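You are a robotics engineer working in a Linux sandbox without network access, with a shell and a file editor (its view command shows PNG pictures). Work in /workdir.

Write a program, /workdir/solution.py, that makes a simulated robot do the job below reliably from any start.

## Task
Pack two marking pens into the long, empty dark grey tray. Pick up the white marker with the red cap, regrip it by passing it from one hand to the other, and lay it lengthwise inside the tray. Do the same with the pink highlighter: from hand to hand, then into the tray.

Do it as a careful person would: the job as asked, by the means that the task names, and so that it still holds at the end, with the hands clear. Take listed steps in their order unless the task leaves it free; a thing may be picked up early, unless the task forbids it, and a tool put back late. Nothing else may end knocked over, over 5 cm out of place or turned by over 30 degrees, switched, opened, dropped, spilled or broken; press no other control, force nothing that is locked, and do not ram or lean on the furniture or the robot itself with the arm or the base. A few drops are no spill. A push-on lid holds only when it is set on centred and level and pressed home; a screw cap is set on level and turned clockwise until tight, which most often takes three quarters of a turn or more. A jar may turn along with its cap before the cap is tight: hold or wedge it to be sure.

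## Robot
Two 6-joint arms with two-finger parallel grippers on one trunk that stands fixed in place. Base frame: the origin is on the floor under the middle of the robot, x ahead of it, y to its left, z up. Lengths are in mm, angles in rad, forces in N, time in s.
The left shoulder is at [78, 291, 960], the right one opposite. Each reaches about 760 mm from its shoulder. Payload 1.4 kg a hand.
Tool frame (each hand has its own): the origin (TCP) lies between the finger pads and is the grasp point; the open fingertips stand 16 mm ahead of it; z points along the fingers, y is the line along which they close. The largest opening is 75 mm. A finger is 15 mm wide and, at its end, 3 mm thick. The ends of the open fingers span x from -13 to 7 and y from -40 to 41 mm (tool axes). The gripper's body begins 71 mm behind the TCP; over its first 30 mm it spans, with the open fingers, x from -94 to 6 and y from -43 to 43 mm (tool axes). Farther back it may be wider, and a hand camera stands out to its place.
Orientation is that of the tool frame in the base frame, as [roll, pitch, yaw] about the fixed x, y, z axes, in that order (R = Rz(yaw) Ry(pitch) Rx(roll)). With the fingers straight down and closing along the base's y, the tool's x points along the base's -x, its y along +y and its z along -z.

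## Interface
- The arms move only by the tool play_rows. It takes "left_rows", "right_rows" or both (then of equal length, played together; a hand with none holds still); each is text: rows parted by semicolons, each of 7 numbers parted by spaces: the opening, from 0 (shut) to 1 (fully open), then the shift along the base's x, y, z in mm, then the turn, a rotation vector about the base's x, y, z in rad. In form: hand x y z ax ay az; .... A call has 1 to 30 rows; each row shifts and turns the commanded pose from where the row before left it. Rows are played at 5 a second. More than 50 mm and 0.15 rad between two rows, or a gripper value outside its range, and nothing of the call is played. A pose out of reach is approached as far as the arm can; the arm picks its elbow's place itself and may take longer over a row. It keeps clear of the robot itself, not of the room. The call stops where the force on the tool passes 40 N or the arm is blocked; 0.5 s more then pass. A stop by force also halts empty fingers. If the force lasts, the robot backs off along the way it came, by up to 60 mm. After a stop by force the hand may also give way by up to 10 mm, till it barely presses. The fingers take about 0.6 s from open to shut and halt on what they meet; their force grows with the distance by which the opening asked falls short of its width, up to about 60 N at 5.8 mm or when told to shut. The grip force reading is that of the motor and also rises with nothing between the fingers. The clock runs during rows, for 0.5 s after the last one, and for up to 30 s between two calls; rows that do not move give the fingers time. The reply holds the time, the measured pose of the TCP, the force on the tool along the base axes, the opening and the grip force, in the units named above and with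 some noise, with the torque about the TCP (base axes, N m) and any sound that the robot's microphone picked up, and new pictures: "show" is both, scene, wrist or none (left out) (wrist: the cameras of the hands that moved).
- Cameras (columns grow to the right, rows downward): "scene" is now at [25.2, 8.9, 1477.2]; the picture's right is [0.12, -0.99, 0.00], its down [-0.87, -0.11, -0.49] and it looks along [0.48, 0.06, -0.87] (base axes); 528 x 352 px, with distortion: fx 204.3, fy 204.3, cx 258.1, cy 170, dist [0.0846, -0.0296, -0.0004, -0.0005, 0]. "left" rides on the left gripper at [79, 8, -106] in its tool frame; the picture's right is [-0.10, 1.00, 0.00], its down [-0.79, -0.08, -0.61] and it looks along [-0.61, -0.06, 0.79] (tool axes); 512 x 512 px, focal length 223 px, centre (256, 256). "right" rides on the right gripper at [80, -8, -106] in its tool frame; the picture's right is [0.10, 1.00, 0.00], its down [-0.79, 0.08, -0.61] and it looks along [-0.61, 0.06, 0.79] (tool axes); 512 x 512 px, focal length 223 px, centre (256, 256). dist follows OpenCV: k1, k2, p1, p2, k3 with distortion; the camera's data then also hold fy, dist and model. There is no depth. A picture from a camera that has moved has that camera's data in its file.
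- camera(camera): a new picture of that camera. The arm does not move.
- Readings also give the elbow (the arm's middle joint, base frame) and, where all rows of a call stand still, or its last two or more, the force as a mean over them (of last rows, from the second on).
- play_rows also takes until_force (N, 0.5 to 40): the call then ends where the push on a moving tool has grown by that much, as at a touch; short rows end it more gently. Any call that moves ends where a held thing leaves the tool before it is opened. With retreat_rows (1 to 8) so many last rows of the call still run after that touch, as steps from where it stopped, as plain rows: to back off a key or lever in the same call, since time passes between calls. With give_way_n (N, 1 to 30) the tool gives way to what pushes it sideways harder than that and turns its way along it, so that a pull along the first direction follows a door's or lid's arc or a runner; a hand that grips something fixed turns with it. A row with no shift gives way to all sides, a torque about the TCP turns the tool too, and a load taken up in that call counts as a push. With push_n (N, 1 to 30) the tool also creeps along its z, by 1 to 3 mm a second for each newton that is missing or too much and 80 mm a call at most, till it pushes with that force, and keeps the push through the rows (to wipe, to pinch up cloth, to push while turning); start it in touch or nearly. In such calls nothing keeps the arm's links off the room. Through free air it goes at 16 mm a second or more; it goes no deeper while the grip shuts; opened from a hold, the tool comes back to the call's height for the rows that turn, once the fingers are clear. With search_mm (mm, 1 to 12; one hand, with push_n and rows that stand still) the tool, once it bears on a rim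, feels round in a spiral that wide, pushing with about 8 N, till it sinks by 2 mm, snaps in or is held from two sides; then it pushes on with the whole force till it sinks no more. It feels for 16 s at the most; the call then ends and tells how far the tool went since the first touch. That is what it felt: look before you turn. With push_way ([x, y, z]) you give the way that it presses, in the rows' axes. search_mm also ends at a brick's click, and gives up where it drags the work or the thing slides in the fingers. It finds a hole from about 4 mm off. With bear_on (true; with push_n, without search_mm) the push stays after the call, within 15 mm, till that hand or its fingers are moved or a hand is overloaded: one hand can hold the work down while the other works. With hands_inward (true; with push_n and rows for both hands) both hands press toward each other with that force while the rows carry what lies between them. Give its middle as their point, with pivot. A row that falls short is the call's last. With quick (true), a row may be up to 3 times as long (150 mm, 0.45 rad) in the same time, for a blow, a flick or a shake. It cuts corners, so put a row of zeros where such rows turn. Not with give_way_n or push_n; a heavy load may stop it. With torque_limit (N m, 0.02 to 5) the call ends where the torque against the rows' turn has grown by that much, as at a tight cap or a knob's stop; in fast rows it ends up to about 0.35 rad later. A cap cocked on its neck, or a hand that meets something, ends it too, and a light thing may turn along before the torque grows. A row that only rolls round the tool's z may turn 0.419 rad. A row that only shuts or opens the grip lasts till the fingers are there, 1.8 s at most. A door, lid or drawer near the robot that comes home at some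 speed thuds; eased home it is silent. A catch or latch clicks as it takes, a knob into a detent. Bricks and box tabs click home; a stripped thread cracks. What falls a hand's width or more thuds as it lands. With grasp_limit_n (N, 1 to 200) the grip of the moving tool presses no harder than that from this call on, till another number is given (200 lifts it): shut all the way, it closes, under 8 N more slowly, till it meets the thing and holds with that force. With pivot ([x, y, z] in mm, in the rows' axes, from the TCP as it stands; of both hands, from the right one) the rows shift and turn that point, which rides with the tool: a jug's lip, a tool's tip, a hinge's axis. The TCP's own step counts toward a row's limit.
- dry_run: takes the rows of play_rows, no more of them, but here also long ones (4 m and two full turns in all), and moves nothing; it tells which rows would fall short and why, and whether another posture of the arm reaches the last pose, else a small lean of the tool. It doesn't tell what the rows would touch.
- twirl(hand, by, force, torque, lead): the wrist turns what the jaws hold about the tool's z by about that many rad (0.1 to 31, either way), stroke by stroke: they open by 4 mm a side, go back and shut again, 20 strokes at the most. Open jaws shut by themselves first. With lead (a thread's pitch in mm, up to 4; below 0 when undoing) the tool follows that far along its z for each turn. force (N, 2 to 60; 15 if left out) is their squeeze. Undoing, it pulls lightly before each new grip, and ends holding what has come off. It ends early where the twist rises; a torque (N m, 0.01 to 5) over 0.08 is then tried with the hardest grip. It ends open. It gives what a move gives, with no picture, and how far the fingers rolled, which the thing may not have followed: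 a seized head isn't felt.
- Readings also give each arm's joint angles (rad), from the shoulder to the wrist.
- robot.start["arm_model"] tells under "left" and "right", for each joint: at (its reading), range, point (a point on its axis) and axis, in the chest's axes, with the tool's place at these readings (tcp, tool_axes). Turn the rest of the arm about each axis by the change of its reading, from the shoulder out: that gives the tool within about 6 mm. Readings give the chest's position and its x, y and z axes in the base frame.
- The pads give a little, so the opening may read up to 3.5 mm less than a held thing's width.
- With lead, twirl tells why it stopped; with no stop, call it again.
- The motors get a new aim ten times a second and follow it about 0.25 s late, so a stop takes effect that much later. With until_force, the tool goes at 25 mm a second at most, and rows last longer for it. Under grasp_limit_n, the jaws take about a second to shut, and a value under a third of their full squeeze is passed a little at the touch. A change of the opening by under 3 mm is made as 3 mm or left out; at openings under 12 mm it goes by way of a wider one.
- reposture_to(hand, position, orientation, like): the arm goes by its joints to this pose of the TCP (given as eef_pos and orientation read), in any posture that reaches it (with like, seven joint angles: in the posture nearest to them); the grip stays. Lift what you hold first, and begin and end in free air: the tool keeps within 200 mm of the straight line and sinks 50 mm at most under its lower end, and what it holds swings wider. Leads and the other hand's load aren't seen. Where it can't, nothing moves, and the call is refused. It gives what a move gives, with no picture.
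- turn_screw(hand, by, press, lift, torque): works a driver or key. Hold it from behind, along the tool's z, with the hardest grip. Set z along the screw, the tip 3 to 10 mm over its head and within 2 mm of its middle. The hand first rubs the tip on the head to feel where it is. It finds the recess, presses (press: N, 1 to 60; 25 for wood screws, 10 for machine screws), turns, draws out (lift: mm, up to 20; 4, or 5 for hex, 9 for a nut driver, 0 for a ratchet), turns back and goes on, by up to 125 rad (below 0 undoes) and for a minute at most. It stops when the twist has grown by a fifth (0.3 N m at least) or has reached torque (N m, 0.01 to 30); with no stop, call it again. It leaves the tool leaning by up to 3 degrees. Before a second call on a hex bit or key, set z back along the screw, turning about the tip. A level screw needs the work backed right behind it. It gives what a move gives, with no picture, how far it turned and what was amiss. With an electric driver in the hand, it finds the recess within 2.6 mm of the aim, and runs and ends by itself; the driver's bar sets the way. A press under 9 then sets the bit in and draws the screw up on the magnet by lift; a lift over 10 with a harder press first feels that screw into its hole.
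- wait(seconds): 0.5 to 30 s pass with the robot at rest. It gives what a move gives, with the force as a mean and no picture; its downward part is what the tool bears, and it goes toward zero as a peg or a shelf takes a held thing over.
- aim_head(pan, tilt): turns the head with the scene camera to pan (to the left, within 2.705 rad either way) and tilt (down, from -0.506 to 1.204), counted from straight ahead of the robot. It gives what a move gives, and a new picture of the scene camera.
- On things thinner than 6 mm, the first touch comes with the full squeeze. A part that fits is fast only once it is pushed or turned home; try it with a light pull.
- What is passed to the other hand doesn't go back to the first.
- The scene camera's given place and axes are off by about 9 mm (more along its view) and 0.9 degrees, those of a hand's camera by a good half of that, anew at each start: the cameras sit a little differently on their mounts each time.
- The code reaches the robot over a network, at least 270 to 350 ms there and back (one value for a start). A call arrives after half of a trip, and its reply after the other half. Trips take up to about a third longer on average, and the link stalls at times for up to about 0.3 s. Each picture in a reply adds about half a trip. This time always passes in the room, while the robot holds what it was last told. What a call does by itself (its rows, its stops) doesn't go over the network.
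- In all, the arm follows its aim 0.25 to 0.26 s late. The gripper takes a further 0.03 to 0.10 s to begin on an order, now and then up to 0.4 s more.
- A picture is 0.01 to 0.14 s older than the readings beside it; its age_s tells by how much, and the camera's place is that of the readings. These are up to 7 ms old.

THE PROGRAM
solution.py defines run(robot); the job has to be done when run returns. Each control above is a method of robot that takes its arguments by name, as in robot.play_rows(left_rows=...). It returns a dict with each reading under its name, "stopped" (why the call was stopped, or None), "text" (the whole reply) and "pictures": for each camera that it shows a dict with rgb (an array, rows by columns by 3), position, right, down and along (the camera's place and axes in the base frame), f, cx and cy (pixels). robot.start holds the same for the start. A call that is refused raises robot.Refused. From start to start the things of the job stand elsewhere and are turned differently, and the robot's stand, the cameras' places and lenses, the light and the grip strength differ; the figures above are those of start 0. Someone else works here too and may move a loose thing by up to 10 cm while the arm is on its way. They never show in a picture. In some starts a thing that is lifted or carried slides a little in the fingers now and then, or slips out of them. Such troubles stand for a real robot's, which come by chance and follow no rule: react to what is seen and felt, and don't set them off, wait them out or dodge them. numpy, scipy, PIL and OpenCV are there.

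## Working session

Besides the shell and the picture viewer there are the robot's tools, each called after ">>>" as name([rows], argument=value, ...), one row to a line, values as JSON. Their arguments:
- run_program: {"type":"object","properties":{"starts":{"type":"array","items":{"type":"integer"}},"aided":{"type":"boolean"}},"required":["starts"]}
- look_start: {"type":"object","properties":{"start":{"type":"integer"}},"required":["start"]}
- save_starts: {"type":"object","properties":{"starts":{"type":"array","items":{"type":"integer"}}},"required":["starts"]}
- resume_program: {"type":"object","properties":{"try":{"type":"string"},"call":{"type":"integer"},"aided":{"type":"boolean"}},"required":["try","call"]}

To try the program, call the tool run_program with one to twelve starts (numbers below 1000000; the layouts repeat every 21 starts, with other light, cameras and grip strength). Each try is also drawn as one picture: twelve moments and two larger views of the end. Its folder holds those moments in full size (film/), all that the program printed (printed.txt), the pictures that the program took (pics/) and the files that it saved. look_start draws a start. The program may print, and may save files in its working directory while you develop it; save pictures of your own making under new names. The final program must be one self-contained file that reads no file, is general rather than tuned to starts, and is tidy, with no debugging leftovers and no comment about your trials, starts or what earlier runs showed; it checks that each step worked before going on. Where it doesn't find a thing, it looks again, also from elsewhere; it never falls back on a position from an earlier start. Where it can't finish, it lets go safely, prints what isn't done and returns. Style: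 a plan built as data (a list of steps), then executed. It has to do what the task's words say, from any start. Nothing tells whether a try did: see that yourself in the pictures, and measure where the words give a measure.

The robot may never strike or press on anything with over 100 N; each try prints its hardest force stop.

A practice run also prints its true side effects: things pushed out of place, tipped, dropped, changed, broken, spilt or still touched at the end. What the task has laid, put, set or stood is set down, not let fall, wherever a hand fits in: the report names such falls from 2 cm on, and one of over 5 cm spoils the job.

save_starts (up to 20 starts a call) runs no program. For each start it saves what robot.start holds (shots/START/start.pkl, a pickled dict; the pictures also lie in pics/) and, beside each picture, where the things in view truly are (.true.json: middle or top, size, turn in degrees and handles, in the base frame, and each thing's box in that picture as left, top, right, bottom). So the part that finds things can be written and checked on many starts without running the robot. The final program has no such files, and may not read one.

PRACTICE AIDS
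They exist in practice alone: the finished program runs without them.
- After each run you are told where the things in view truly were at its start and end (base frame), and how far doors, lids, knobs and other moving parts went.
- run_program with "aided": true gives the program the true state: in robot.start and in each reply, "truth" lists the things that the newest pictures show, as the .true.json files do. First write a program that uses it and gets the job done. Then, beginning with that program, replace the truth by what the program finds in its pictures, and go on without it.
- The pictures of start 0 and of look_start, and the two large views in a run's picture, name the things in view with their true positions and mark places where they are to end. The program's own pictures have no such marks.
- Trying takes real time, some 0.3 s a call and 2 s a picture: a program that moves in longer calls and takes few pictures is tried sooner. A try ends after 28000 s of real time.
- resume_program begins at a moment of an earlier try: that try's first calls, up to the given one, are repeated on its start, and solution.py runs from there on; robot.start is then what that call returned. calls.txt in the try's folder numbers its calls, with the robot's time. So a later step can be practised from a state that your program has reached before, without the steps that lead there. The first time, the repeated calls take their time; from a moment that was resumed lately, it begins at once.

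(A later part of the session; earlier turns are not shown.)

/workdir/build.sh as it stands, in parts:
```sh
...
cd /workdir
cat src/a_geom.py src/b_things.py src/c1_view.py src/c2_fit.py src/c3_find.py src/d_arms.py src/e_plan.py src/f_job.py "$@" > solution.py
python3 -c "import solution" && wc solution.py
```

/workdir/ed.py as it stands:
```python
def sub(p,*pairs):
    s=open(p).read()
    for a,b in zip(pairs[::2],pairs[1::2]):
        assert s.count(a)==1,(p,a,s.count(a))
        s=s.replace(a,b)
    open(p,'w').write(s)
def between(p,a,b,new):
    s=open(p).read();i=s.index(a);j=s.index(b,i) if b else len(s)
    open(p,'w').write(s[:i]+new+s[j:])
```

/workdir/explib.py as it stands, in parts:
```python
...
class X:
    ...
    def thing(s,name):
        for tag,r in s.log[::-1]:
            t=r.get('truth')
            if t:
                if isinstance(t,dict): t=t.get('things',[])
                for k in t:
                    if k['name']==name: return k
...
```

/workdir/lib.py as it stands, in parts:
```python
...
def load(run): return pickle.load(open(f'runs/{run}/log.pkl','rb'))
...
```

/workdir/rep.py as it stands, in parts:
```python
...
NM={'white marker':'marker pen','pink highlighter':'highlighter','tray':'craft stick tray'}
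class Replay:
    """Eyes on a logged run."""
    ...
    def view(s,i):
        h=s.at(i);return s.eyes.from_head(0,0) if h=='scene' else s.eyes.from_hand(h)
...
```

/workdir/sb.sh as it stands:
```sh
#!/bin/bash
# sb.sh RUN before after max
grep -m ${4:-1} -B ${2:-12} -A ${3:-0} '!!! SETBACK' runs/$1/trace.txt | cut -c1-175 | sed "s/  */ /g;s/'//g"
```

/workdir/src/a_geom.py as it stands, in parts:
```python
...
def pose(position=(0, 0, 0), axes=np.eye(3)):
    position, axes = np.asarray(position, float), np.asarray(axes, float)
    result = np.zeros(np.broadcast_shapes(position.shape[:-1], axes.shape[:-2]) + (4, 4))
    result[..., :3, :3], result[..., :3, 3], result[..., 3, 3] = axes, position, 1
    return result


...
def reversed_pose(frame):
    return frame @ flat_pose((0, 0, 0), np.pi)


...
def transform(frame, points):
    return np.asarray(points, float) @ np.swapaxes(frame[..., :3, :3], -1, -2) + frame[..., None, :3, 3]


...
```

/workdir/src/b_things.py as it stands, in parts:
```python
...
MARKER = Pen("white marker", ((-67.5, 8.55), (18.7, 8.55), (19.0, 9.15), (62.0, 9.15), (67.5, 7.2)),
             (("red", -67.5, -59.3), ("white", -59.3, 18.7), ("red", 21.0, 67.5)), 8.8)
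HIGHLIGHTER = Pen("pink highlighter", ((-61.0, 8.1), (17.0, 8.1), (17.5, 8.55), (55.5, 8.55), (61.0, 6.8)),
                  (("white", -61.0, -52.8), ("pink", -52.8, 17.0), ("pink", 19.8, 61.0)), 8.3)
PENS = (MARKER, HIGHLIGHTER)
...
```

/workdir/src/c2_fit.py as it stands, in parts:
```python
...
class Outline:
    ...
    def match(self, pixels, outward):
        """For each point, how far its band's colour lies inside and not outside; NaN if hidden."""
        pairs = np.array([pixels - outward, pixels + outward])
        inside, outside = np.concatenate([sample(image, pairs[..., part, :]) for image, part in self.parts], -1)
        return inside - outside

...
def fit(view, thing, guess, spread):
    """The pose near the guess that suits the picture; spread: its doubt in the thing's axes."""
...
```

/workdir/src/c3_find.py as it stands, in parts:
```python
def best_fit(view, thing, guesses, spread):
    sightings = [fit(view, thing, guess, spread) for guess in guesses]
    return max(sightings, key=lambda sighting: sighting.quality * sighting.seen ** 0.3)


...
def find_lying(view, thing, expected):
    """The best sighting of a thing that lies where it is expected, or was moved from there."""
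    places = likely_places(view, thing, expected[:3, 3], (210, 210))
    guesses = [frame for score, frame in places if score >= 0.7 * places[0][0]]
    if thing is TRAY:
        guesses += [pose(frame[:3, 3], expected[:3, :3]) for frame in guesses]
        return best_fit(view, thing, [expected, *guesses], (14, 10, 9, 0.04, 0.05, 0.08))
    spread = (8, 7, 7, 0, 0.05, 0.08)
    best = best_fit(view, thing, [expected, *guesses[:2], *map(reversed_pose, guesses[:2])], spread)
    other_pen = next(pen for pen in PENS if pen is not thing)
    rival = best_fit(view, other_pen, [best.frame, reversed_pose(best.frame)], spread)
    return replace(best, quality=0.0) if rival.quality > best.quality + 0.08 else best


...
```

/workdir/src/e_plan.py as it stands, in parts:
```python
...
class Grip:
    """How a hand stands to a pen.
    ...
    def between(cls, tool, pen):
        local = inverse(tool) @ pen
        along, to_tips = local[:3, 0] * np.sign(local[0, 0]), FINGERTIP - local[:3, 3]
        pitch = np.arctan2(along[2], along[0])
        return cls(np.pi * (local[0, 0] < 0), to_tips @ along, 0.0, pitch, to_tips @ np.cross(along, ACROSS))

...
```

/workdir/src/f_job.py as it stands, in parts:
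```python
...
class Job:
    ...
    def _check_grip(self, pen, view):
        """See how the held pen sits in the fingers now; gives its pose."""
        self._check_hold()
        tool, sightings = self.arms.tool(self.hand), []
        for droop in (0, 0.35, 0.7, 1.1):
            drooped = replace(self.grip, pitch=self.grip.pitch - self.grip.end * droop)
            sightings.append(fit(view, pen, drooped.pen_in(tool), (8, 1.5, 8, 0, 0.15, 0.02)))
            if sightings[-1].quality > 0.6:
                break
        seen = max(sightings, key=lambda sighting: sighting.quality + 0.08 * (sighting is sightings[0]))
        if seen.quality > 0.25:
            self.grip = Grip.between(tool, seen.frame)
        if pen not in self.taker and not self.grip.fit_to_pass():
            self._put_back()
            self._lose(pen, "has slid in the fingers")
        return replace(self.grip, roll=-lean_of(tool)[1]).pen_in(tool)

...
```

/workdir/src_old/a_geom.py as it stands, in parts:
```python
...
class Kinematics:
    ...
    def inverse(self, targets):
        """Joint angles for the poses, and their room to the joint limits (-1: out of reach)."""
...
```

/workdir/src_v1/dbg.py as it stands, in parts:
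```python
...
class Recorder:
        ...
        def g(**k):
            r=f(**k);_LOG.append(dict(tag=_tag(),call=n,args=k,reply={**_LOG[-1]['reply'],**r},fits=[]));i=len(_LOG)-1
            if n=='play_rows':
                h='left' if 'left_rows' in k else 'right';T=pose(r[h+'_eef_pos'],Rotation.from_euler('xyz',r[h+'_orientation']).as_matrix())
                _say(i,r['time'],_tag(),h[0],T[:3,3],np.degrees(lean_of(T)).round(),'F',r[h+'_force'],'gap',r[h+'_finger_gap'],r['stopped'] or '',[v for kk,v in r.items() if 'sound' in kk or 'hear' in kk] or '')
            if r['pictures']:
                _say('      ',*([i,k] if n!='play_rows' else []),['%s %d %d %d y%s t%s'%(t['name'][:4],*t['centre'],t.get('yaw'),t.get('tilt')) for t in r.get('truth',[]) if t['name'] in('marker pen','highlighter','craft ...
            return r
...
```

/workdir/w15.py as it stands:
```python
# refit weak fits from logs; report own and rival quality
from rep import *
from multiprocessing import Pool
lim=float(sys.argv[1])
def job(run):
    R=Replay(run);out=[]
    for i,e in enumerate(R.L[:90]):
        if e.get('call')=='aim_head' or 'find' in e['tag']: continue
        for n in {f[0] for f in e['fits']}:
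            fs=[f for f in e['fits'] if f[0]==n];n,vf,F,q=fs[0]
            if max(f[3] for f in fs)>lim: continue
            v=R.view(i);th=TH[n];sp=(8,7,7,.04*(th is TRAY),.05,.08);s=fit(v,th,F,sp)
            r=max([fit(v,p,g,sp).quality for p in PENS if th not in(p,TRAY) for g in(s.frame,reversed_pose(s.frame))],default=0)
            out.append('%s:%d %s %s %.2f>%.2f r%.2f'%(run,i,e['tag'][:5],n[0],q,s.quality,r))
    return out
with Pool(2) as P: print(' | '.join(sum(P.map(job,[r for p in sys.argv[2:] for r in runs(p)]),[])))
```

View /workdir/v/a.png

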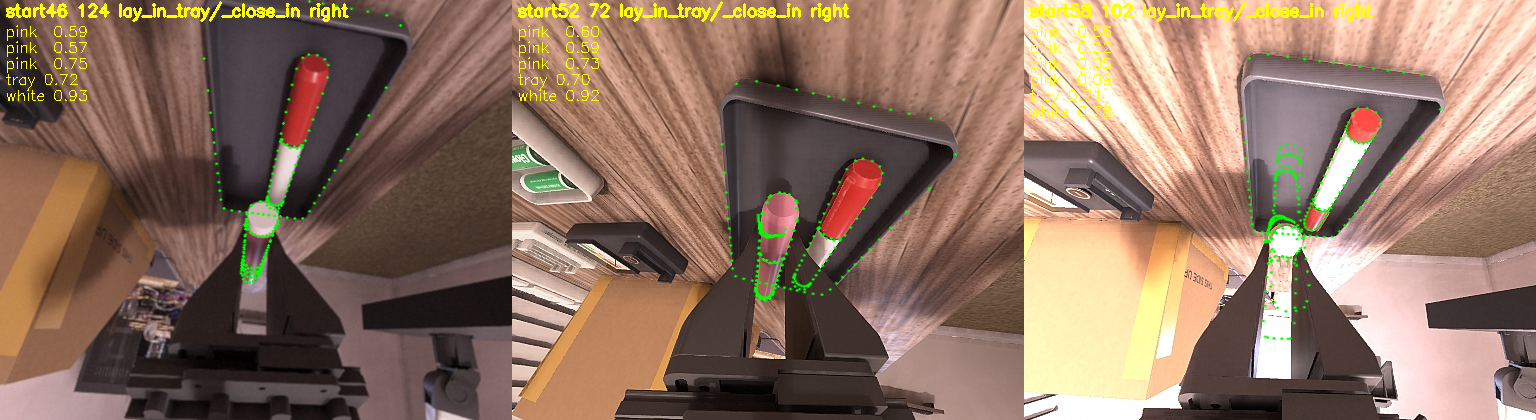

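```bash
cd /workdir && cat > w19.py <<'EOF'
from rep import *
for run in sum((runs(p) for p in sys.argv[1:]),[]):
    L=pickle.load(open(f'/workdir/runs/{run}/log.pkl','rb'));prev=None
    for i,e in enumerate(L):
        if not e['fits'] or not(e['tag'] in('lift','take_over') or 'lay_in' in e['tag']): 
            if '_shut' in e['tag']: prev=None
            continue
        n=e['fits'][0][0];fs=[]
        for f in e['fits']:
            if f[0]!=n: break
            fs.append(f)
        r=e['reply'];h=list(r['pictures'])[0];T=pose(r[h+'_eef_pos'],Rotation.from_euler('xyz',r[h+'_orientation']).as_matrix())
        t=[k for k in r.get('truth',[]) if k['name']==NM[n]]
        if not t: continue
        c=transform(inverse(T),[t[0]['centre']])[0]
        mv=0 if prev is None else np.linalg.norm((c-prev)[[0,2]]);prev=c
        if (len(fs)>1 and max(f[3] for f in fs[1:])>fs[0][3]+.03) or mv>12 or np.linalg.norm(fs[0][2][:3,3]-t[0]['centre'])>22:
            print(run,i,e['tag'][:4],n[:4],'moved %.0f'%mv,' | '.join('q%.2f o%.0f p%.0f d%.0f e%.0f'%(f[3],(g:=Grip.between(T,f[2])).offset,np.degrees(g.pitch),g.depth,np.linalg.norm(f[2][:3,3]-t[0]['centre'])) for f in fs))
EOF
python3 w19.py 008 009 010 011 012 013
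```

```text
008_start0 36 lay_ whit moved 22 q0.93 o-29 p-25 d10 e27
008_start0 67 lay_ pink moved 34 q0.97 o-28 p-2 d12 e10
008_start0 71 lay_ pink moved 13 q0.90 o-28 p-2 d13 e27
008_start0 73 lay_ pink moved 15 q0.92 o-28 p-2 d12 e11
008_start0 83 lay_ pink moved 14 q0.88 o-28 p-2 d12 e19
008_start1 73 lay_ pink moved 14 q0.87 o33 p-18 d14 e19
008_start1 75 lay_ pink moved 4 q0.81 o31 p-18 d16 e26
008_start17 68 lay_ pink moved 60 q0.89 o-32 p-16 d23 e13
008_start17 70 lay_ pink moved 17 q0.95 o-32 p-16 d24 e9
008_start2 70 lay_ pink moved 9 q0.42 o32 p-29 d10 e5 | q0.50 o24 p-42 d6 e10 | q0.59 o29 p-53 d-2 e23
008_start5 72 lay_ pink moved 56 q0.95 o-29 p-15 d10 e8
008_start7 89 lay_ pink moved 22 q0.71 o25 p-21 d15 e13
008_start8 65 lay_ pink moved 54 q0.88 o29 p-15 d9 e6
008_start9 69 lay_ pink moved 53 q0.94 o-35 p-27 d14 e12
010_start10 71 lay_ pink moved 61 q0.70 o35 p-19 d13 e2
010_start11 71 lay_ pink moved 19 q0.91 o-27 p-22 d24 e8
010_start12 42 lay_ whit moved 0 q0.81 o24 p-30 d11 e26
010_start12 44 lay_ whit moved 3 q0.82 o26 p-30 d12 e29
010_start12 76 lay_ pink moved 47 q0.76 o-37 p-26 d8 e8
010_start14 68 lay_ pink moved 38 q0.95 o26 p-20 d13 e9
010_start16 128 lay_ pink moved 41 q0.93 o-27 p-21 d16 e4
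010_start18 68 lay_ pink moved 61 q0.94 o-39 p-8 d16 e9
010_start19 69 lay_ pink moved 63 q0.98 o24 p-27 d15 e9
010_start20 50 lay_ whit moved 4 q0.64 o18 p-32 d12 e24
010_start20 101 lay_ pink moved 23 q0.70 o16 p-24 d17 e14
010_start21 67 lay_ pink moved 23 q0.91 o-19 p-1 d21 e20
010_start21 70 lay_ pink moved 19 q0.85 o-28 p-1 d16 e10
010_start9 73 lay_ pink moved 99 q0.65 o-30 p-33 d6 e43
010_start9 75 lay_ pink moved 4 q0.56 o-30 p-33 d6 e40
010_start9 98 lay_ pink moved 104 q0.55 o25 p-35 d8 e19
010_start9 100 lay_ pink moved 3 q0.65 o21 p-36 d10 e25
011_start20 36 lay_ whit moved 5 q0.89 o20 p-18 d14 e25
011_start20 53 take pink moved 13 q0.62 o28 p-16 d8 e10
011_start40 64 take pink moved 19 q0.79 o-32 p-5 d8 e14
011_start41 36 lay_ whit moved 4 q0.69 o21 p-31 d12 e24
011_start41 53 take pink moved 13 q0.81 o-31 p-20 d8 e8
011_start42 18 lift whit moved 0 q0.49 o36 p-33 d7 e17 | q1.00 o29 p-52 d-1 e5
011_start43 21 take whit moved 15 q0.81 o-31 p-5 d9 e5
011_start43 68 lay_ pink moved 4 q0.65 o33 p-19 d10 e24
011_start44 68 lay_ pink moved 1 q0.34 o40 p-38 d7 e6 | q0.49 o25 p-54 d2 e14 | q0.04 o31 p-84 d6 e25 | q0.03 o-35 p84 d-11 e30
011_start46 124 lay_ pink moved 2 q0.59 o26 p-32 d7 e8 | q0.57 o26 p-35 d5 e6 | q0.75 o18 p-60 d-8 e22
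011_start46 126 lay_ pink moved 3 q0.58 o19 p-58 d-7 e23 | q0.29 o23 p-70 d-15 e34 | q0.21 o-35 p90 d22 e52 | q0.03 o-17 p59 d11 e45
011_start9 67 lay_ pink moved 0 q0.39 o25 p-35 d9 e16 | q0.44 o6 p-46 d8 e29 | q0.22 o27 p-70 d4 e19 | q0.14 o27 p-87 d-6 e34
011_start9 69 lay_ pink moved 3 q0.50 o14 p-37 d13 e28 | q0.14 o2 p-73 d1 e37 | q0.15 o-4 p-86 d11 e37 | q0.09 o2 p66 d-3 e37
011_start9 71 lay_ pink moved 2 q0.50 o19 p-36 d11 e26 | q0.40 o6 p-45 d9 e33 | q0.18 o16 p-70 d3 e27 | q0.07 o-13 p78 d-27 e16
012_start51 67 lay_ pink moved 4 q0.48 o12 p-32 d16 e28 | q0.38 o5 p-41 d11 e31 | q0.17 o19 p-74 d5 e26 | q0.17 o21 p-75 d6 e25
012_start52 72 lay_ pink moved 1 q0.60 o28 p-25 d9 e3 | q0.59 o28 p-25 d9 e3 | q0.73 o11 p-56 d-4 e24
012_start52 74 lay_ pink moved 1 q0.55 o11 p-57 d-5 e26 | q0.75 o11 p-68 d-14 e38
012_start52 76 lay_ pink moved 1 q0.68 o10 p-67 d-14 e38
012_start54 37 lay_ whit moved 0 q0.89 o30 p-27 d10 e25
012_start54 39 lay_ whit moved 0 q0.89 o30 p-27 d11 e26
012_start58 67 lay_ pink moved 0 q0.10 o-32 p-22 d11 e10 | q0.15 o-31 p-9 d8 e11 | q0.14 o-31 p-1 d6 e15 | q0.15 o-30 p33 d7 e28
012_start58 69 lay_ pink moved 4 q0.20 o-31 p-20 d11 e5 | q0.22 o-27 p-8 d4 e9 | q0.24 o-21 p-1 d-4 e20 | q0.18 o-29 p42 d20 e24
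013_start58 98 lift pink moved 0 q0.14 o29 p-26 d10 e30 | q0.37 o20 p-53 d-3 e12 | q0.39 o12 p-58 d-6 e20 | q0.20 o21 p-60 d-6 e12
013_start64 21 take whit moved 13 q0.80 o-32 p-6 d8 e8
013_start64 96 lift pink moved 0 q0.62 o26 p-30 d7 e36
013_start64 98 lay_ pink moved 6 q0.53 o31 p-29 d5 e22 | q0.54 o31 p-29 d5 e22 | q0.25 o31 p-78 d13 e16 | q0.25 o31 p-79 d13 e17
013_start64 100 lay_ pink moved 3 q0.56 o30 p-29 d5 e28 | q0.56 o31 p-29 d5 e28 | q0.29 o33 p-78 d15 e20 | q0.27 o33 p-79 d14 e20
```

```bash
cd /workdir && python3 - <<'EOF'
from ed import *
sub('src/f_job.py','sighting.quality + 0.08 * (sighting is sightings[0])','sighting.quality + 0.2 * (sighting is sightings[0])')
EOF
./build.sh src/dbg.py; df -h /workdir | tail -1; du -sh runs; export OMP_NUM_THREADS=1 OPENBLAS_NUM_THREADS=1; time python3 w11.py 011 012
```

```text
 1173  6100 55320 solution.py
/dev/vda        252G  5.3G   76G   7% /
3.7G	runs
white marker true min/med 0.61 0.81  false max 0.42  margin min 0.35  reversed 0
   close n 119 q old [68.  79.2 90.6] new [68.1 78.8 90.8] moved [ 0.4  2.9 10.9] flips 0
pink highlighter true min/med 0.65 0.82  false max 0.38  margin min 0.38  reversed 2
   close n 108 q old [ 0.  17.4 82. ] new [ 0.  10.7 80.2] moved [  0.6  38.3 215.4] flips 4
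tray true min/med 0.71 0.79  false max 0.32  margin min 0.45  reversed 7
   close n 59 q old [55.  65.7 77.6] new [50.3 64.4 78.2] moved [ 0.3  4.4 13.7] flips 0
('011_start43', 74, 'pink highlighter') [0.79, 0.0, 1.07, 1.0]
('011_start45', 79, 'pink highlighter') [0.86, 0.0, 0.66, 1.0]
('011_start46', 80, 'white marker') [0.81, 0.83, 10.92, 1.0]
('011_start46', 103, 'pink highlighter') [0.56, 0.0, 4.66, 1.0]
('011_start46', 105, 'pink highlighter') [0.57, 0.0, 3.52, 1.0]
('011_start46', 117, 'white marker') [0.9, 0.78, 8.66, 0.99]
('012_start54', 45, 'tray') [0.67, 0.5, 13.73, 1.0]
('012_start58', 75, 'pink highlighter') [0.17, 0.68, 9.6, -1.0]
('012_start58', 77, 'pink highlighter') [0.19, 0.68, 13.83, -1.0]
('012_start58', 81, 'pink highlighter') [0.05, 0.68, 22.75, 1.0]
('012_start58', 97, 'pink highlighter') [0.2, 0.66, 53.52, -1.0]
('012_start58', 113, 'pink highlighter') [0.29, 0.68, 176.94, -0.55]
('012_start58', 130, 'pink highlighter') [0.32, 0.31, 14.15, 1.0]
('012_start58', 148, 'pink highlighter') [0.25, 0.26, 215.36, 0.95]
('012_start58', 165, 'pink highlighter') [0.32, 0.18, 52.88, 1.0]
('012_start58', 182, 'pink highlighter') [0.13, 0.07, 46.6, 1.0]
('012_start58', 216, 'pink highlighter') [0.09, 0.69, 21.82, 1.0]
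('012_start58', 258, 'pink highlighter') [0.0, 0.0, 51.05, 1.0]
real	4m33.066s
user	8m23.139s
sys	0m3.152s
```

>>> run_program(starts=[100,101,102,103,104,105,106,107,108,109,110,111])

```text
start 100: the program ran to its end; ended at 214 s after 76 calls; force stops 0; side effects: none; picture: runs/014_start100/film.png
truly, at the start (base frame, mm): marker pen middle [576.0, -203.0, 759.0], turned 134.0 degrees; craft stick tray middle [514.0, -34.0, 759.0], turned 82.0 degrees; highlighter middle [581.0, 191.0, 758.0], turned -157.0 degrees; kitchen scale tare button middle [674.0, -612.0, 769.0], slid to -0.0 (shut 0.0, open 2.0)
truly, at the end (base frame, mm): marker pen middle [478.0, -30.0, 762.0], turned 82.0 degrees; craft stick tray middle [508.0, -34.0, 759.0], turned 82.0 degrees; highlighter middle [533.0, -36.0, 762.0], turned -98.0 degrees; adapter cord middle [655.0, 534.0, 752.0]
truly, parts that move: kitchen scale tare button slides from 0 (shut) to 2 (open) mm: -0 at the start, -0 to -0 on the way, -0 at the end; test button slides from 0 (shut) to 2 (open) mm: -0 at the start, -0 to -0 on the way, -0 at the end; top drawer unit drawer slides from 0 (shut) to 455 (open) mm: 0 at the start, 0 to 0 on the way, 0 at the end
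Both pens were passed from hand to hand and lie lengthwise in the tray.

start 101: the program ran to its end; ended at 210 s after 77 calls; force stops 0; side effects: none; picture: runs/014_start101/film.png
truly, at the start (base frame, mm): marker pen middle [440.0, -194.0, 759.0], turned 60.0 degrees; craft stick tray middle [503.0, -5.0, 759.0], turned -99.0 degrees; highlighter middle [585.0, 193.0, 758.0], turned -84.0 degrees; kitchen scale tare button middle [624.0, -612.0, 769.0], slid to -0.0 (shut 0.0, open 2.0)
truly, at the end (base frame, mm): marker pen middle [483.0, 0.0, 762.0], turned -100.0 degrees; craft stick tray middle [500.0, -4.0, 759.0], turned -98.0 degrees; highlighter middle [521.0, -3.0, 762.0], turned 82.0 degrees; adapter cord middle [605.0, 534.0, 752.0]; sponge middle [675.0, -395.0, 766.0]; 9 volt adapter middle [672.0, 345.0, 776.0], turned -90.0 degrees
truly, parts that move: kitchen scale tare button slides from 0 (shut) to 2 (open) mm: -0 at the start, -0 to -0 on the way, -0 at the end; test button slides from 0 (shut) to 2 (open) mm: -0 at the start, -0 to -0 on the way, -0 at the end; top drawer unit drawer slides from 0 (shut) to 455 (open) mm: 0 at the start, 0 to 0 on the way, 0 at the end; tester needle turns from 0 (shut) to 84 (open) degrees: 0 at the start, 0 to 0 on the way, 0 at the end
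Both pens were passed from hand to hand and lie lengthwise in the tray.

start 102: the program ran to its end; ended at 211 s after 75 calls; force stops 0; side effects: none; picture: runs/014_start102/film.png
truly, at the start (base frame, mm): marker pen middle [564.0, -260.0, 759.0], turned -99.0 degrees; craft stick tray middle [511.0, -51.0, 759.0], turned 85.0 degrees; highlighter middle [479.0, 226.0, 758.0], turned -11.0 degrees; kitchen scale tare button middle [624.0, -612.0, 769.0], slid to -0.0 (shut 0.0, open 2.0); sponge middle [675.0, -395.0, 766.0]; test button middle [666.0, -35.0, 771.0], slid to -0.0 (shut 0.0, open 2.0)
truly, at the end (base frame, mm): marker pen middle [486.0, -47.0, 762.0], turned -102.0 degrees; craft stick tray middle [503.0, -51.0, 759.0], turned 85.0 degrees; highlighter middle [523.0, -52.0, 762.0], turned 86.0 degrees; adapter cord middle [605.0, 534.0, 752.0]; sponge middle [675.0, -395.0, 766.0]; 9 volt adapter middle [672.0, 345.0, 776.0], turned -90.0 degrees
truly, parts that move: kitchen scale tare button slides from 0 (shut) to 2 (open) mm: -0 at the start, -0 to -0 on the way, -0 at the end; test button slides from 0 (shut) to 2 (open) mm: -0 at the start, -0 to -0 on the way, -0 at the end; tester needle turns from 0 (shut) to 84 (open) degrees: 0 at the start, 0 to 0 on the way, 0 at the end
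Both pens were passed from hand to hand and lie lengthwise in the tray.

start 103: the program ran to its end; ended at 205 s after 75 calls; force stops 0; side effects: none; picture: runs/014_start103/film.png
truly, at the start (base frame, mm): marker pen middle [514.0, -312.0, 759.0], turned -164.0 degrees; craft stick tray middle [487.0, -92.0, 759.0], turned 164.0 degrees; highlighter middle [543.0, 245.0, 758.0], turned -100.0 degrees
truly, at the end (base frame, mm): marker pen middle [485.0, -114.0, 764.0], turned 166.0 degrees; craft stick tray middle [494.0, -94.0, 759.0], turned 164.0 degrees; highlighter middle [499.0, -74.0, 762.0], turned -18.0 degrees; adapter cord middle [605.0, 534.0, 752.0]; sponge middle [675.0, -395.0, 766.0]
truly, parts that move: kitchen scale tare button slides from 0 (shut) to 2 (open) mm: -0 at the start, -0 to -0 on the way, -0 at the end; test button slides from 0 (shut) to 2 (open) mm: -0 at the start, -0 to -0 on the way, -0 at the end; top drawer unit drawer slides from 0 (shut) to 455 (open) mm: 0 at the start, 0 to 0 on the way, 0 at the end
Both pens were passed from hand to hand and lie lengthwise in the tray.

start 104: the program ran to its end; ended at 208 s after 77 calls; force stops 0; side effects: none; picture: runs/014_start104/film.png
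truly, at the start (base frame, mm): marker pen middle [513.0, -327.0, 759.0], turned 105.0 degrees; craft stick tray middle [523.0, -46.0, 759.0], turned 37.0 degrees; highlighter middle [569.0, 187.0, 758.0], turned 168.0 degrees; AA battery middle [760.0, -220.0, 761.0], turned 0.0 degrees; AA battery middle [760.0, -240.0, 761.0], turned 0.0 degrees; rechargeable AA battery middle [760.0, -200.0, 761.0], turned 0.0 degrees; AA battery middle [760.0, -260.0, 761.0], turned 0.0 degrees; battery tray middle [760.0, -230.0, 760.0], turned -90.0 degrees; rechargeable AA battery middle [760.0, -180.0, 761.0], turned 0.0 degrees; AA battery middle [760.0, -280.0, 761.0], turned 0.0 degrees
truly, at the end (base frame, mm): marker pen middle [514.0, -26.0, 764.0], turned -144.0 degrees; craft stick tray middle [521.0, -42.0, 759.0], turned 36.0 degrees; highlighter middle [536.0, -59.0, 762.0], turned -144.0 degrees
truly, parts that move: kitchen scale tare button slides from 0 (shut) to 2 (open) mm: -0 at the start, -0 to -0 on the way, -0 at the end; top drawer unit drawer slides from 0 (shut) to 455 (open) mm: 0 at the start, 0 to 0 on the way, 0 at the end; test button slides from 0 (shut) to 2 (open) mm: -0 at the start, -0 to -0 on the way, -0 at the end
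Both pens were passed from hand to hand and lie lengthwise in the tray.

start 105: the program ran to its end; ended at 226 s after 81 calls; force stops 0; side effects: none; picture: runs/014_start105/film.png
truly, at the start (base frame, mm): marker pen middle [588.0, -122.0, 759.0], turned 41.0 degrees; craft stick tray middle [553.0, 31.0, 759.0], turned -31.0 degrees; highlighter middle [600.0, 225.0, 758.0], turned 20.0 degrees; 9 volt adapter middle [722.0, 295.0, 776.0], turned -90.0 degrees
truly, at the end (base frame, mm): marker pen middle [540.0, 10.0, 763.0], turned -33.0 degrees; craft stick tray middle [555.0, 31.0, 759.0], turned -32.0 degrees; highlighter middle [561.0, 46.0, 762.0], turned 149.0 degrees; adapter cord middle [655.0, 484.0, 752.0]
truly, parts that move: test button slides from 0 (shut) to 2 (open) mm: -0 at the start, -0 to -0 on the way, -0 at the end
Both pens were passed from hand to hand and lie lengthwise in the tray.

start 106: the program ran to its end; ended at 240 s after 87 calls; force stops 0; side effects: none; picture: runs/014_start106/film.png
truly, at the start (base frame, mm): marker pen middle [504.0, -264.0, 759.0], turned 61.0 degrees; craft stick tray middle [486.0, -15.0, 759.0], turned 4.0 degrees; highlighter middle [455.0, 134.0, 758.0], turned -117.0 degrees
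truly, at the end (base frame, mm): marker pen middle [481.0, 17.0, 763.0], turned 5.0 degrees; craft stick tray middle [487.0, -6.0, 759.0], turned 4.0 degrees; highlighter middle [491.0, -29.0, 762.0], turned -175.0 degrees; adapter cord middle [655.0, 484.0, 752.0]
truly, parts that move: top drawer unit drawer slides from 0 (shut) to 455 (open) mm: 0 at the start, 0 to 0 on the way, 0 at the end; test button slides from 0 (shut) to 2 (open) mm: -0 at the start, -0 to -0 on the way, -0 at the end
Setback: stopped in row 8 (right hand): the held thing left the tool; the commanded pose is now the measured one
Both pens were passed from hand to hand and lie lengthwise in the tray.

start 107: the program ran to its end; ended at 207 s after 75 calls; force stops 0; side effects: none; picture: runs/014_start107/film.png
truly, at the start (base frame, mm): marker pen middle [459.0, -160.0, 759.0], turned -94.0 degrees; craft stick tray middle [523.0, 26.0, 759.0], turned 90.0 degrees; highlighter middle [484.0, 275.0, 758.0], turned 101.0 degrees
truly, at the end (base frame, mm): marker pen middle [506.0, 33.0, 762.0], turned -91.0 degrees; craft stick tray middle [522.0, 30.0, 759.0], turned 91.0 degrees; highlighter middle [545.0, 32.0, 762.0], turned -88.0 degrees; adapter cord middle [655.0, 534.0, 752.0]
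truly, parts that move: test button slides from 0 (shut) to 2 (open) mm: -0 at the start, -0 to -0 on the way, -0 at the end; top drawer unit drawer slides from 0 (shut) to 455 (open) mm: 0 at the start, 0 to 0 on the way, 0 at the end
Both pens were passed from hand to hand and lie lengthwise in the tray.

start 108: the program ran to its end; ended at 1166 s after 345 calls; force stops 0; side effects: none; picture: runs/014_start108/film.png
truly, at the start (base frame, mm): marker pen middle [450.0, -366.0, 759.0], turned 97.0 degrees; craft stick tray middle [450.0, -142.0, 759.0], turned 16.0 degrees; highlighter middle [541.0, 163.0, 758.0], turned -72.0 degrees; AA battery middle [660.0, -260.0, 761.0], turned 0.0 degrees; AA battery middle [660.0, -280.0, 761.0], turned 0.0 degrees; AA battery middle [660.0, -240.0, 761.0], turned 0.0 degrees; AA battery middle [660.0, -220.0, 761.0], turned 0.0 degrees; battery tray middle [660.0, -230.0, 760.0], turned -90.0 degrees; rechargeable AA battery middle [660.0, -200.0, 761.0], turned 0.0 degrees; rechargeable AA battery middle [660.0, -180.0, 761.0], turned 0.0 degrees; pliers middle [707.0, -353.0, 758.0], turned 9.0 degrees; battery tester middle [675.0, -85.0, 767.0], turned -90.0 degrees; sponge middle [675.0, -445.0, 766.0]
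truly, at the end (base frame, mm): marker pen middle [450.0, -133.0, 763.0], turned -164.0 degrees; craft stick tray middle [452.0, -145.0, 759.0], turned 16.0 degrees; highlighter middle [457.0, -162.0, 762.0], turned 16.0 degrees; adapter cord middle [605.0, 484.0, 752.0]; sponge middle [675.0, -445.0, 766.0]
truly, parts that move: kitchen scale tare button slides from 0 (shut) to 2 (open) mm: -0 at the start, -0 to -0 on the way, -0 at the end; top drawer unit drawer slides from 0 (shut) to 455 (open) mm: 0 at the start, 0 to 0 on the way, 0 at the end; test button slides from 0 (shut) to 2 (open) mm: -0 at the start, -0 to -0 on the way, -0 at the end
Setback: the pink highlighter does not lie lengthwise in the tray
Setback: the pink highlighter is not seen where it was
Setback: the pink highlighter is not seen where it was
Setback: the pink highlighter is not seen where it was
Setback: the pink highlighter is not seen where it was
Setback: the pink highlighter is not seen where it was
Setback: the pink highlighter is not seen where it was
Setback: the pink highlighter is not seen where it was
Setback: the pink highlighter is not seen where it was
Setback: the pink highlighter is not seen where it was
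Setback: the pink highlighter is not seen where it was
Setback: the pink highlighter is not seen where it was
Setback: the pink highlighter is nowhere to be seen
Setback: the pink highlighter is not seen where it was
Setback: the pink highlighter is not seen where it was
Setback: the pink highlighter is nowhere to be seen
Setback: the pink highlighter is nowhere to be seen
Setback: the pink highlighter is nowhere to be seen
Not done: find (pink highlighter); grasp (pink highlighter); lift (pink highlighter); take over (pink highlighter); free first hand (pink highlighter); lay in tray (pink highlighter); release (pink highlighter); inspect (pink highlighter); withdraw (left); withdraw (right)

start 109: the program ran to its end; ended at 244 s after 89 calls; force stops 0; side effects: none; picture: runs/014_start109/film.png
truly, at the start (base frame, mm): marker pen middle [444.0, -241.0, 759.0], turned -6.0 degrees; craft stick tray middle [501.0, 36.0, 759.0], turned -88.0 degrees; highlighter middle [464.0, 226.0, 758.0], turned 11.0 degrees
truly, at the end (base frame, mm): marker pen middle [476.0, 38.0, 762.0], turned -89.0 degrees; craft stick tray middle [498.0, 40.0, 759.0], turned -88.0 degrees; highlighter middle [522.0, 49.0, 762.0], turned 91.0 degrees; adapter cord middle [655.0, 584.0, 752.0]; kitchen scale tare button middle [674.0, -562.0, 769.0], slid to -0.0 (shut 0.0, open 2.0)
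truly, parts that move: kitchen scale tare button slides from 0 (shut) to 2 (open) mm: -0 at the start, -0 to -0 on the way, -0 at the end; test button slides from 0 (shut) to 2 (open) mm: -0 at the start, -0 to -0 on the way, -0 at the end; top drawer unit drawer slides from 0 (shut) to 455 (open) mm: 0 at the start, 0 to 0 on the way, 0 at the end
Setback: stopped in row 6 (right hand): the held thing left the tool; the commanded pose is now the measured one
Both pens were passed from hand to hand and lie lengthwise in the tray.

start 110: the program ran to its end; ended at 196 s after 74 calls; force stops 0; side effects: none; picture: runs/014_start110/film.png
truly, at the start (base frame, mm): marker pen middle [598.0, -241.0, 759.0], turned -87.0 degrees; craft stick tray middle [474.0, -13.0, 759.0], turned 11.0 degrees; highlighter middle [585.0, 195.0, 758.0], turned -5.0 degrees
truly, at the end (base frame, mm): marker pen middle [468.0, 6.0, 762.0], turned 7.0 degrees; craft stick tray middle [474.0, -9.0, 759.0], turned 11.0 degrees; highlighter middle [475.0, -31.0, 762.0], turned 11.0 degrees; adapter cord middle [655.0, 534.0, 752.0]
truly, parts that move: test button slides from 0 (shut) to 2 (open) mm: -0 at the start, -0 to -0 on the way, -0 at the end; top drawer unit drawer slides from 0 (shut) to 455 (open) mm: 0 at the start, 0 to 0 on the way, 0 at the end
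Both pens were passed from hand to hand and lie lengthwise in the tray.

start 111: the program ran to its end; ended at 285 s after 106 calls; force stops 0; side effects: none; picture: runs/014_start111/film.png
truly, at the start (base frame, mm): marker pen middle [487.0, -346.0, 759.0], turned 148.0 degrees; craft stick tray middle [483.0, -34.0, 759.0], turned -72.0 degrees; highlighter middle [466.0, 213.0, 758.0], turned -40.0 degrees; test button middle [666.0, -85.0, 771.0], slid to -0.0 (shut 0.0, open 2.0); rechargeable AA battery middle [660.0, -180.0, 761.0], turned 0.0 degrees; rechargeable AA battery middle [660.0, -200.0, 761.0], turned 0.0 degrees; AA battery middle [660.0, -220.0, 761.0], turned 0.0 degrees; AA battery middle [660.0, -240.0, 761.0], turned 0.0 degrees; battery tray middle [660.0, -230.0, 760.0], turned -90.0 degrees; battery tester middle [675.0, -85.0, 767.0], turned -90.0 degrees; AA battery middle [660.0, -260.0, 761.0], turned 0.0 degrees; AA battery middle [660.0, -280.0, 761.0], turned 0.0 degrees; target box middle [733.0, 130.0, 851.0], turned -90.0 degrees; 9 volt adapter middle [672.0, 295.0, 776.0], turned -90.0 degrees
truly, at the end (base frame, mm): marker pen middle [457.0, -45.0, 764.0], turned 108.0 degrees; craft stick tray middle [479.0, -35.0, 759.0], turned -72.0 degrees; highlighter middle [504.0, -29.0, 762.0], turned -72.0 degrees; adapter cord middle [605.0, 484.0, 752.0]; sponge middle [675.0, -445.0, 766.0]
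truly, parts that move: test button slides from 0 (shut) to 2 (open) mm: -0 at the start, -0 to -0 on the way, -0 at the end; top drawer unit drawer slides from 0 (shut) to 455 (open) mm: 0 at the start, 0 to 0 on the way, 0 at the end; tester needle turns from 0 (shut) to 84 (open) degrees: 0 at the start, 0 to 0 on the way, 0 at the end
Setback: the white marker has slid in the fingers
Both pens were passed from hand to hand and lie lengthwise in the tray.
```

```bash
cd /workdir && ./sb.sh 014_start108 16 10 1 | cut -c1-190; python3 - <<'EOF'
from rep import *
R=Replay('014_start108')
n=0
for i,e in enumerate(R.L):
    for nm,vf,F,q in e['fits']:
        if nm=='pink highlighter' and q==0 and n<4:
            n+=1;v=R.view(i);sp=(8,7,7,0,.05,.08);b=fit(v,HIGHLIGHTER,F,sp);r=best_fit(v,MARKER,[F,reversed_pose(F)],sp)
            print(i,round(b.quality,2),round(r.quality,2),(inverse(F)@r.frame)[:3,3])
EOF
```

```text
69 190.7 lay_in_tray r [ 479.3 -151.2 771.3] [ 18. 3. -12.] F [-6.8, -1.5, 4.1] gap 15.8 
70 192.6 release/_let_go r [ 479.9 -152.1 772.1] [ 18. 3. -12.] F [3.0, 3.3, 0.7] gap 15.8 
71 194.1 release/_let_go r [ 479.5 -150.9 771.9] [ 19. 3. -12.] F [-2.2, 0.3, 0.7] gap 26.7 
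72 196.6 release/_let_go/_rise r [ 478.2 -151.8 832. ] [ 19. 3. -11.] F [1.8, 0.0, -2.2] gap 26.7 
73 199.2 inspect r [ 454.8 -144.1 886.3] [ 18. 3. -12.] F [9.2, 3.1, -0.4] gap 74.4 
74 200.3 inspect r [ 454. -144.1 886.4] [ 19. 3. -12.] F [5.2, 1.6, -0.2] gap 74.4 
 
 find tray [ 453.4 -136.8 761.8] yaw 18 tilt -0 d [2.9 2.5 3.1] q 0.83 seen 1.00 
 find pink [ 457.6 -154.9 764.1] yaw 19 tilt 1 d [-2. 1.1 0.6] q 0.00 seen 1.00 | in tray [ -1.6 -18.3 3.1] yaw 1 tilt 2
 find white [ 450.8 -123.9 764.6] yaw -162 tilt -1 d [ 3.1 -6. -3.3] q 0.94 seen 1.00 | in tray [ 1.6 13.2 2.2] yaw -180 tilt -1
75 206.4 inspect r [ 471. -135.5 853.2] [ 18. 3. -11.] F [-5.0, -2.7, 0.3] gap 74.4 
76 207.5 inspect r [ 471. -135.4 853.2] [ 18. 3. -11.] F [-4.8, -2.1, 0.4] gap 74.4 
 
 find tray [ 447.6 -140.2 762.6] yaw 18 tilt 2 d [-5.8 -3.3 3.9] q 0.94 seen 0.73 
 find pink [ 456.4 -156.9 763.2] yaw 19 tilt 1 d [ 1.1 7.2 -0.9] q 0.00 seen 1.00 | in tray [ 3.2 -18.6 1.3] yaw 1 tilt -1
 find white [ 448.3 -126.9 766.1] yaw -162 tilt -0 d [3.3 0.4 0.7] q 0.94 seen 1.00 | in tray [ 4.8 12.6 2.8] yaw -180 tilt 2
!!! SETBACK the pink highlighter does not lie lengthwise in the tray
77 216.7 find/_search_views/_park r [ 280.7 -448.7 953.3] [ 0. 0. -0.] F [0.8, 0.0, -1.1] gap 74.4 
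 78 {pan: 0.0, tilt: 0.95} 
 places pink highlighter 0.47 [ 445.1 -181.4 758.3] yaw 15 tilt 0; 0.30 [ 488.3 -169.9 758.3] yaw -165 tilt 0; 0.23 [ 505.6 -129.6 758.3] yaw -105 tilt 0; (127.0, 700
79 225.8 grasp/_close_in r [ 468.4 -175.8 864.9] [15. -0. -5.] F [-5.7, -2.4, -0.2] gap 74.4 
80 226.9 grasp/_close_in r [ 468.5 -175.8 864.9] [15. -0. -5.] F [-5.6, -1.4, -0.3] gap 74.4 
 
 find pink [ 454.7 -156.2 763.6] yaw 18 tilt 2 d [ 9.6 25.3 5.3] q 0.87 seen 1.00 | off -10 pitch -3 depth -85.2 y 23.3
81 231.8 grasp/_close_in r [ 479. -149.5 805. ] [19. -0. -7.] F [-3.2, -1.4, 0.7] gap 35.6 
82 232.8 grasp/_close_in r [ 479. -149.5 805. ] [19. -0. -7.] F [-3.6, -1.9, 0.9] gap 35.6 
 
74 0.83 0.94 [ 2.8 31.7 -1.3]
76 0.82 0.94 [ 1.9 31.2  1.5]
82 0.85 0.93 [ 1.6 30.6  3.9]
98 0.84 0.93 [ 1.3 31.   3.7]
```

```bash
cd /workdir && python3 - <<'EOF'
from ed import *
sub('src/c3_find.py','''    spread = (8, 7, 7, 0, 0.05, 0.08)
    best = best_fit(view, thing, [expected, *guesses[:2], *map(reversed_pose, guesses[:2])], spread)
    other_pen = next(pen for pen in PENS if pen is not thing)
    rival = best_fit(view, other_pen, [best.frame, reversed_pose(best.frame)], spread)
    return replace(best, quality=0.0) if rival.quality > best.quality + 0.08 else best
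''','''    best = best_fit(view, thing, [expected, *guesses[:2], *map(reversed_pose, guesses[:2])], (8, 7, 7, 0, 0.05, 0.08))
    other_pen = next(pen for pen in PENS if pen is not thing)
    rival = best_fit(view, other_pen, [best.frame, reversed_pose(best.frame)], (8, 1.5, 5, 0, 0.04, 0.02))
    same_spot = abs((inverse(best.frame) @ rival.frame)[1, 3]) < thing.half_width
    return replace(best, quality=0.0) if same_spot and rival.quality > best.quality + 0.08 else best
''')
EOF
grep -h "q 0.00" runs/014*/trace.txt | wc -l; grep -l "q 0.00" runs/014*/trace.txt; for r in 106 109 111; do ./sb.sh 014_start$r 12 3 1 | cut -c1-170; done; python3 w15.py 0.5 014 | grep -v start108 | head -30
```

```text
11
runs/014_start108/trace.txt
 
 find white [ 515.3 -256.1 761.1] yaw 62 tilt 4 d [34.7 -4.1 2.3] q 0.90 seen 1.00 | off -16 pitch -1 depth -87.4 y -31.9
13 37.9 grasp/_close_in r [ 527.9 -230.9 805. ] [62. -0. -9.] F [-6.9, -0.3, 0.5] gap 36.0 
14 39.0 grasp/_close_in r [ 528. -231. 805.] [62. -0. -9.] F [-6.9, 0.0, 0.8] gap 36.0 
 
 find white [ 511.3 -260.3 759.1] yaw 62 tilt 3 d [-3.9 -4.2 0.3] q 0.88 seen 0.75 | off -36 pitch -6 depth -28.3 y 1.2
15 43.8 grasp r [ 524.4 -234.8 768.6] [62. -0. -8.] F [1.1, -0.6, 5.8] gap 35.9 
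16 44.8 grasp r [ 524.4 -234.8 768.6] [62. -0. -8.] F [0.7, 0.1, 6.0] gap 35.9 
 
 fit white [ 508.2 -260.8 758.1] yaw 62 tilt 4 d [-3.1 -0.5 -1. ] q 0.84 seen 0.89 | off -31 pitch -5 depth 7.1 y 2.1
17 46.8 grasp/_shut r [ 527.8 -235.7 768. ] [62. -1. -8.] F [-3.2, -1.2, 5.2] gap 18.7 
18 49.0 lift/_rise r [ 524.9 -235.7 829.8] [62. -1. -8.] F [-1.0, 0.1, -3.6] gap 0.0 stopped in row 8 (right hand): the held thing left the tool; the commanded pose is no
!!! SETBACK stopped in row 8 (right hand): the held thing left the tool; the commanded pose is now the measured one
19 50.4 recover/_back_off r [ 524.8 -235.2 828.8] [62. -1. -8.] F [-0.6, 0.1, -0.1] gap 36.0 
20 52.9 recover/_back_off r [ 518.2 -242.6 899.4] [62. -0. -8.] F [-0.2, -0.1, -1.7] gap 36.0 
21 57.6 find/_search_views/_park r [ 278.5 -448.7 949.9] [0. 0. 0.] F [2.6, -0.3, 0.5] gap 75.0 
 
 find white [ 442.8 -238.1 758.6] yaw -3 tilt 0 d [ 0.8 -9.7 -0.2] q 0.91 seen 1.00 | off -22 pitch -4 depth -90.4 y -7.4
13 38.4 grasp/_close_in r [ 471.4 -238.4 799.3] [-4. 0. -5.] F [0.5, 0.1, 2.1] gap 36.0 
14 39.4 grasp/_close_in r [ 471.3 -238.5 799.3] [-4. 0. -5.] F [0.0, 1.1, 0.4] gap 36.0 
 
 find white [ 443.3 -242. 758.7] yaw -4 tilt 0 d [ 0.5 -4. -0.1] q 0.91 seen 1.00 | off -28 pitch -5 depth -24.8 y -5.3
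15 44.0 grasp r [ 472.5 -243.5 766.9] [-4. -0. -6.] F [-0.3, 0.2, 5.6] gap 36.0 
16 45.1 grasp r [ 472.5 -243.5 766.9] [-4. 0. -6.] F [-0.3, 0.4, 6.2] gap 36.0 
 
 fit white [ 442.7 -242.7 758.6] yaw -3 tilt -0 d [-0.6 -0.7 -0.1] q 0.91 seen 1.00 | off -30 pitch -6 depth 7.2 y -1.0
17 46.9 grasp/_shut r [ 473.3 -240. 766.5] [-4. 1. -6.] F [-1.2, 0.9, 5.0] gap 19.1 
18 49.3 lift/_rise r [ 472. -240.3 824.8] [-3. 1. -5.] F [-0.5, -0.4, 0.1] gap 0.0 stopped in row 6 (right hand): the held thing left the tool; the commanded pose is now 
!!! SETBACK stopped in row 6 (right hand): the held thing left the tool; the commanded pose is now the measured one
19 50.7 recover/_back_off r [ 472. -240.6 824.8] [-3. 1. -5.] F [0.2, 0.7, -0.1] gap 36.0 
20 53.1 recover/_back_off r [ 464.1 -240.8 893.3] [-3. 1. -5.] F [0.0, 0.0, -1.7] gap 36.0 
21 57.4 find/_search_views/_park r [ 278.9 -449.6 950.8] [ 0. -0. 0.] F [3.9, -1.4, 1.6] gap 74.9 
21 57.6 lift r [ 548.1 -361.5 828.6] [-33. 9. -27.] F [-0.6, 0.2, -2.6] gap 15.4 
 
 fit white [ 527.7 -347.5 820.6] yaw 148 tilt 2 d [-1.9 0. 2.1] q 0.72 seen 0.67 | off -31 pitch -30 depth 5.2 y -0.4
22 62.6 take_over r [ 502.4 -208.7 826.7] [ -1. 62. -29.] F [-1.2, -0.3, 1.3] gap 15.4 
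23 63.7 take_over r [ 502.4 -208.7 826.6] [ -1. 62. -29.] F [-1.5, -0.8, 1.9] gap 15.4 
 
 fit white [ 487.4 -178.8 808.8] yaw 139 tilt -21 d [ 9.3 21.7 -13.7] q 0.89 seen 0.70 | off -30 pitch 15 depth 0.5 y -0.6
24 68.7 take_over/_check_grip/_put_back r [ 511.6 -215.5 844.3] [ 0. 10. -0.] F [-4.0, -0.4, -0.3] gap 15.4 
25 72.0 take_over/_check_grip/_put_back r [ 516.8 -203.6 777. ] [ 0. 10. -1.] F [1.3, -1.0, 6.1] gap 15.4 
26 73.8 take_over/_check_grip/_put_back/_let_go r [ 515.9 -203.9 775.9] [-0. 10. -1.] F [0.1, 0.3, -0.2] gap 15.4 
27 75.1 take_over/_check_grip/_put_back/_let_go r [ 515.8 -203.9 775.9] [-0. 10. -1.] F [-1.3, -0.3, 0.3] gap 27.4 
28 77.6 take_over/_check_grip/_put_back/_let_go/_rise r [ 515.8 -203.8 832.4] [-0. 10. -1.] F [3.2, -0.5, -1.7] gap 27.4 
!!! SETBACK the white marker has slid in the fingers
29 79.8 recover/_back_off r [ 514.9 -215. 902.1] [-0. 10. -1.] F [-5.8, 0.4, -1.1] gap 27.4 
30 84.5 find/_search_views/_park r [ 280.8 -448.1 951.7] [0. 0. 0.] F [4.3, -1.8, 0.8] gap 75.0 
 31 {pan: 0.0, tilt: 0.95} 
```

```bash
cd /workdir && cat > w20.py <<'EOF'
import re,glob,sys,numpy as np
rows=[]
for p in sys.argv[1:]:
  for f in sorted(glob.glob(f'/workdir/runs/{p}*/trace.txt')):
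    L=open(f).read().split('\n')
    for i,l in enumerate(L):
        m=re.match(r'(\d+) [\d.]+ (\S+)/_shut (\w) .* gap ([\d.]+)',l)
        if not m: continue
        g=re.search(r'fit (\w+) .*off (\S+) pitch (\S+) depth (\S+)',L[i-1]) 
        out=''
        for l2 in L[i+1:]:
            if '/_shut' in l2 or ' release' in l2 : break
            if 'SETBACK' in l2: out=l2[12:70]+' @'+tag;break
            t=re.match(r'\d+ [\d.]+ (\S+)',l2)
            if t: tag=t[1]
        if g: rows.append((f.split('/')[-2],m[1],m[2],m[3],g[1],float(m[4]),float(g[2]),float(g[3]),float(g[4]),out))
for r in rows:
    if r[-1]: print(r)
for pen in('white','pink'):
    for kind in (('grasp','pick_up'),('take_over',)):
        a=np.array([r[5:9] for r in rows if r[4]==pen and r[2] in kind])
        print(pen,kind,len(a),'gaps',np.sort(a[:,0]).round(1).tolist(),'depth',np.percentile(a[:,3],[0,10,50,90,100]).round(1))
EOF
python3 w20.py 009 010 011 012 014
```

```text
('011_start40', '17', 'grasp', 'r', 'white', 15.7, -30.0, -15.0, 8.6, 'the left hand does not see the white marker that it is to  @take_over/_close_in')
('011_start42', '16', 'grasp', 'r', 'white', 15.6, 30.0, -30.0, 3.7, 'the white marker has slid in the fingers @lift/_check_grip/_put_back/_let_go/_rise')
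('012_start59', '17', 'grasp', 'r', 'white', 19.2, -32.0, -5.0, 8.6, 'stopped in row 7 (right hand): the held thing left the too @lift/_rise')
('012_start60', '17', 'grasp', 'r', 'white', 18.6, -28.0, 4.0, 5.4, 'stopped in row 7 (right hand): the held thing left the too @lift/_rise')
('014_start106', '17', 'grasp', 'r', 'white', 18.7, -31.0, -5.0, 7.1, 'stopped in row 8 (right hand): the held thing left the too @lift/_rise')
('014_start109', '17', 'grasp', 'r', 'white', 19.1, -30.0, -6.0, 7.2, 'stopped in row 6 (right hand): the held thing left the too @lift/_rise')
('014_start111', '19', 'grasp', 'r', 'white', 15.4, -29.0, -30.0, 3.0, 'the white marker has slid in the fingers @take_over/_check_grip/_put_back/_let_go/_rise')
white ('grasp', 'pick_up') 43 gaps [15.2, 15.4, 15.4, 15.4, 15.5, 15.5, 15.5, 15.6, 15.6, 15.6, 15.6, 15.6, 15.6, 15.6, 15.7, 15.7, 15.7, 15.7, 15.8, 15.8, 16.5, 16.7, 17.0, 17.3, 17.9, 18.3, 18.5, 18.5, 18.6, 18.7, 18.7, 18.7, 18.8, 18.9, 19.0, 19.0, 19.0, 19.1, 19.1, 19.1, 19.1, 19.2, 19.2] depth [ 0.4  3.   7.6  9.1 11.8]
white ('take_over',) 36 gaps [15.5, 15.6, 15.6, 15.6, 15.6, 15.6, 15.7, 15.7, 15.7, 15.7, 15.7, 15.7, 15.7, 15.8, 15.8, 15.8, 15.8, 15.9, 15.9, 16.6, 16.6, 16.6, 16.6, 16.6, 16.7, 16.7, 16.8, 16.8, 16.8, 17.0, 17.1, 17.2, 17.3, 17.3, 17.4, 18.0] depth [ 8.2  9.4 10.4 11.9 13.9]
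pink ('grasp', 'pick_up') 37 gaps [14.4, 14.4, 14.4, 14.4, 14.4, 14.5, 14.5, 14.5, 14.6, 14.6, 14.6, 14.6, 14.6, 14.6, 14.6, 14.6, 14.6, 14.8, 14.8, 14.8, 14.8, 15.5, 15.5, 15.6, 15.6, 15.6, 15.7, 15.7, 15.7, 15.7, 15.7, 15.7, 15.8, 15.8, 15.8, 15.8, 16.0] depth [-0.8  3.8  6.7  8.4  9.6]
pink ('take_over',) 36 gaps [14.4, 14.5, 14.6, 14.6, 14.6, 14.6, 14.6, 14.7, 14.7, 14.7, 14.7, 14.8, 14.8, 14.8, 14.8, 14.9, 15.4, 15.6, 15.6, 15.6, 15.6, 15.6, 15.6, 15.6, 15.7, 15.7, 15.7, 15.8, 15.8, 15.8, 15.8, 15.8, 15.8, 15.9, 15.9, 16.0] depth [ 6.   7.8  9.6 12.  15.5]
```

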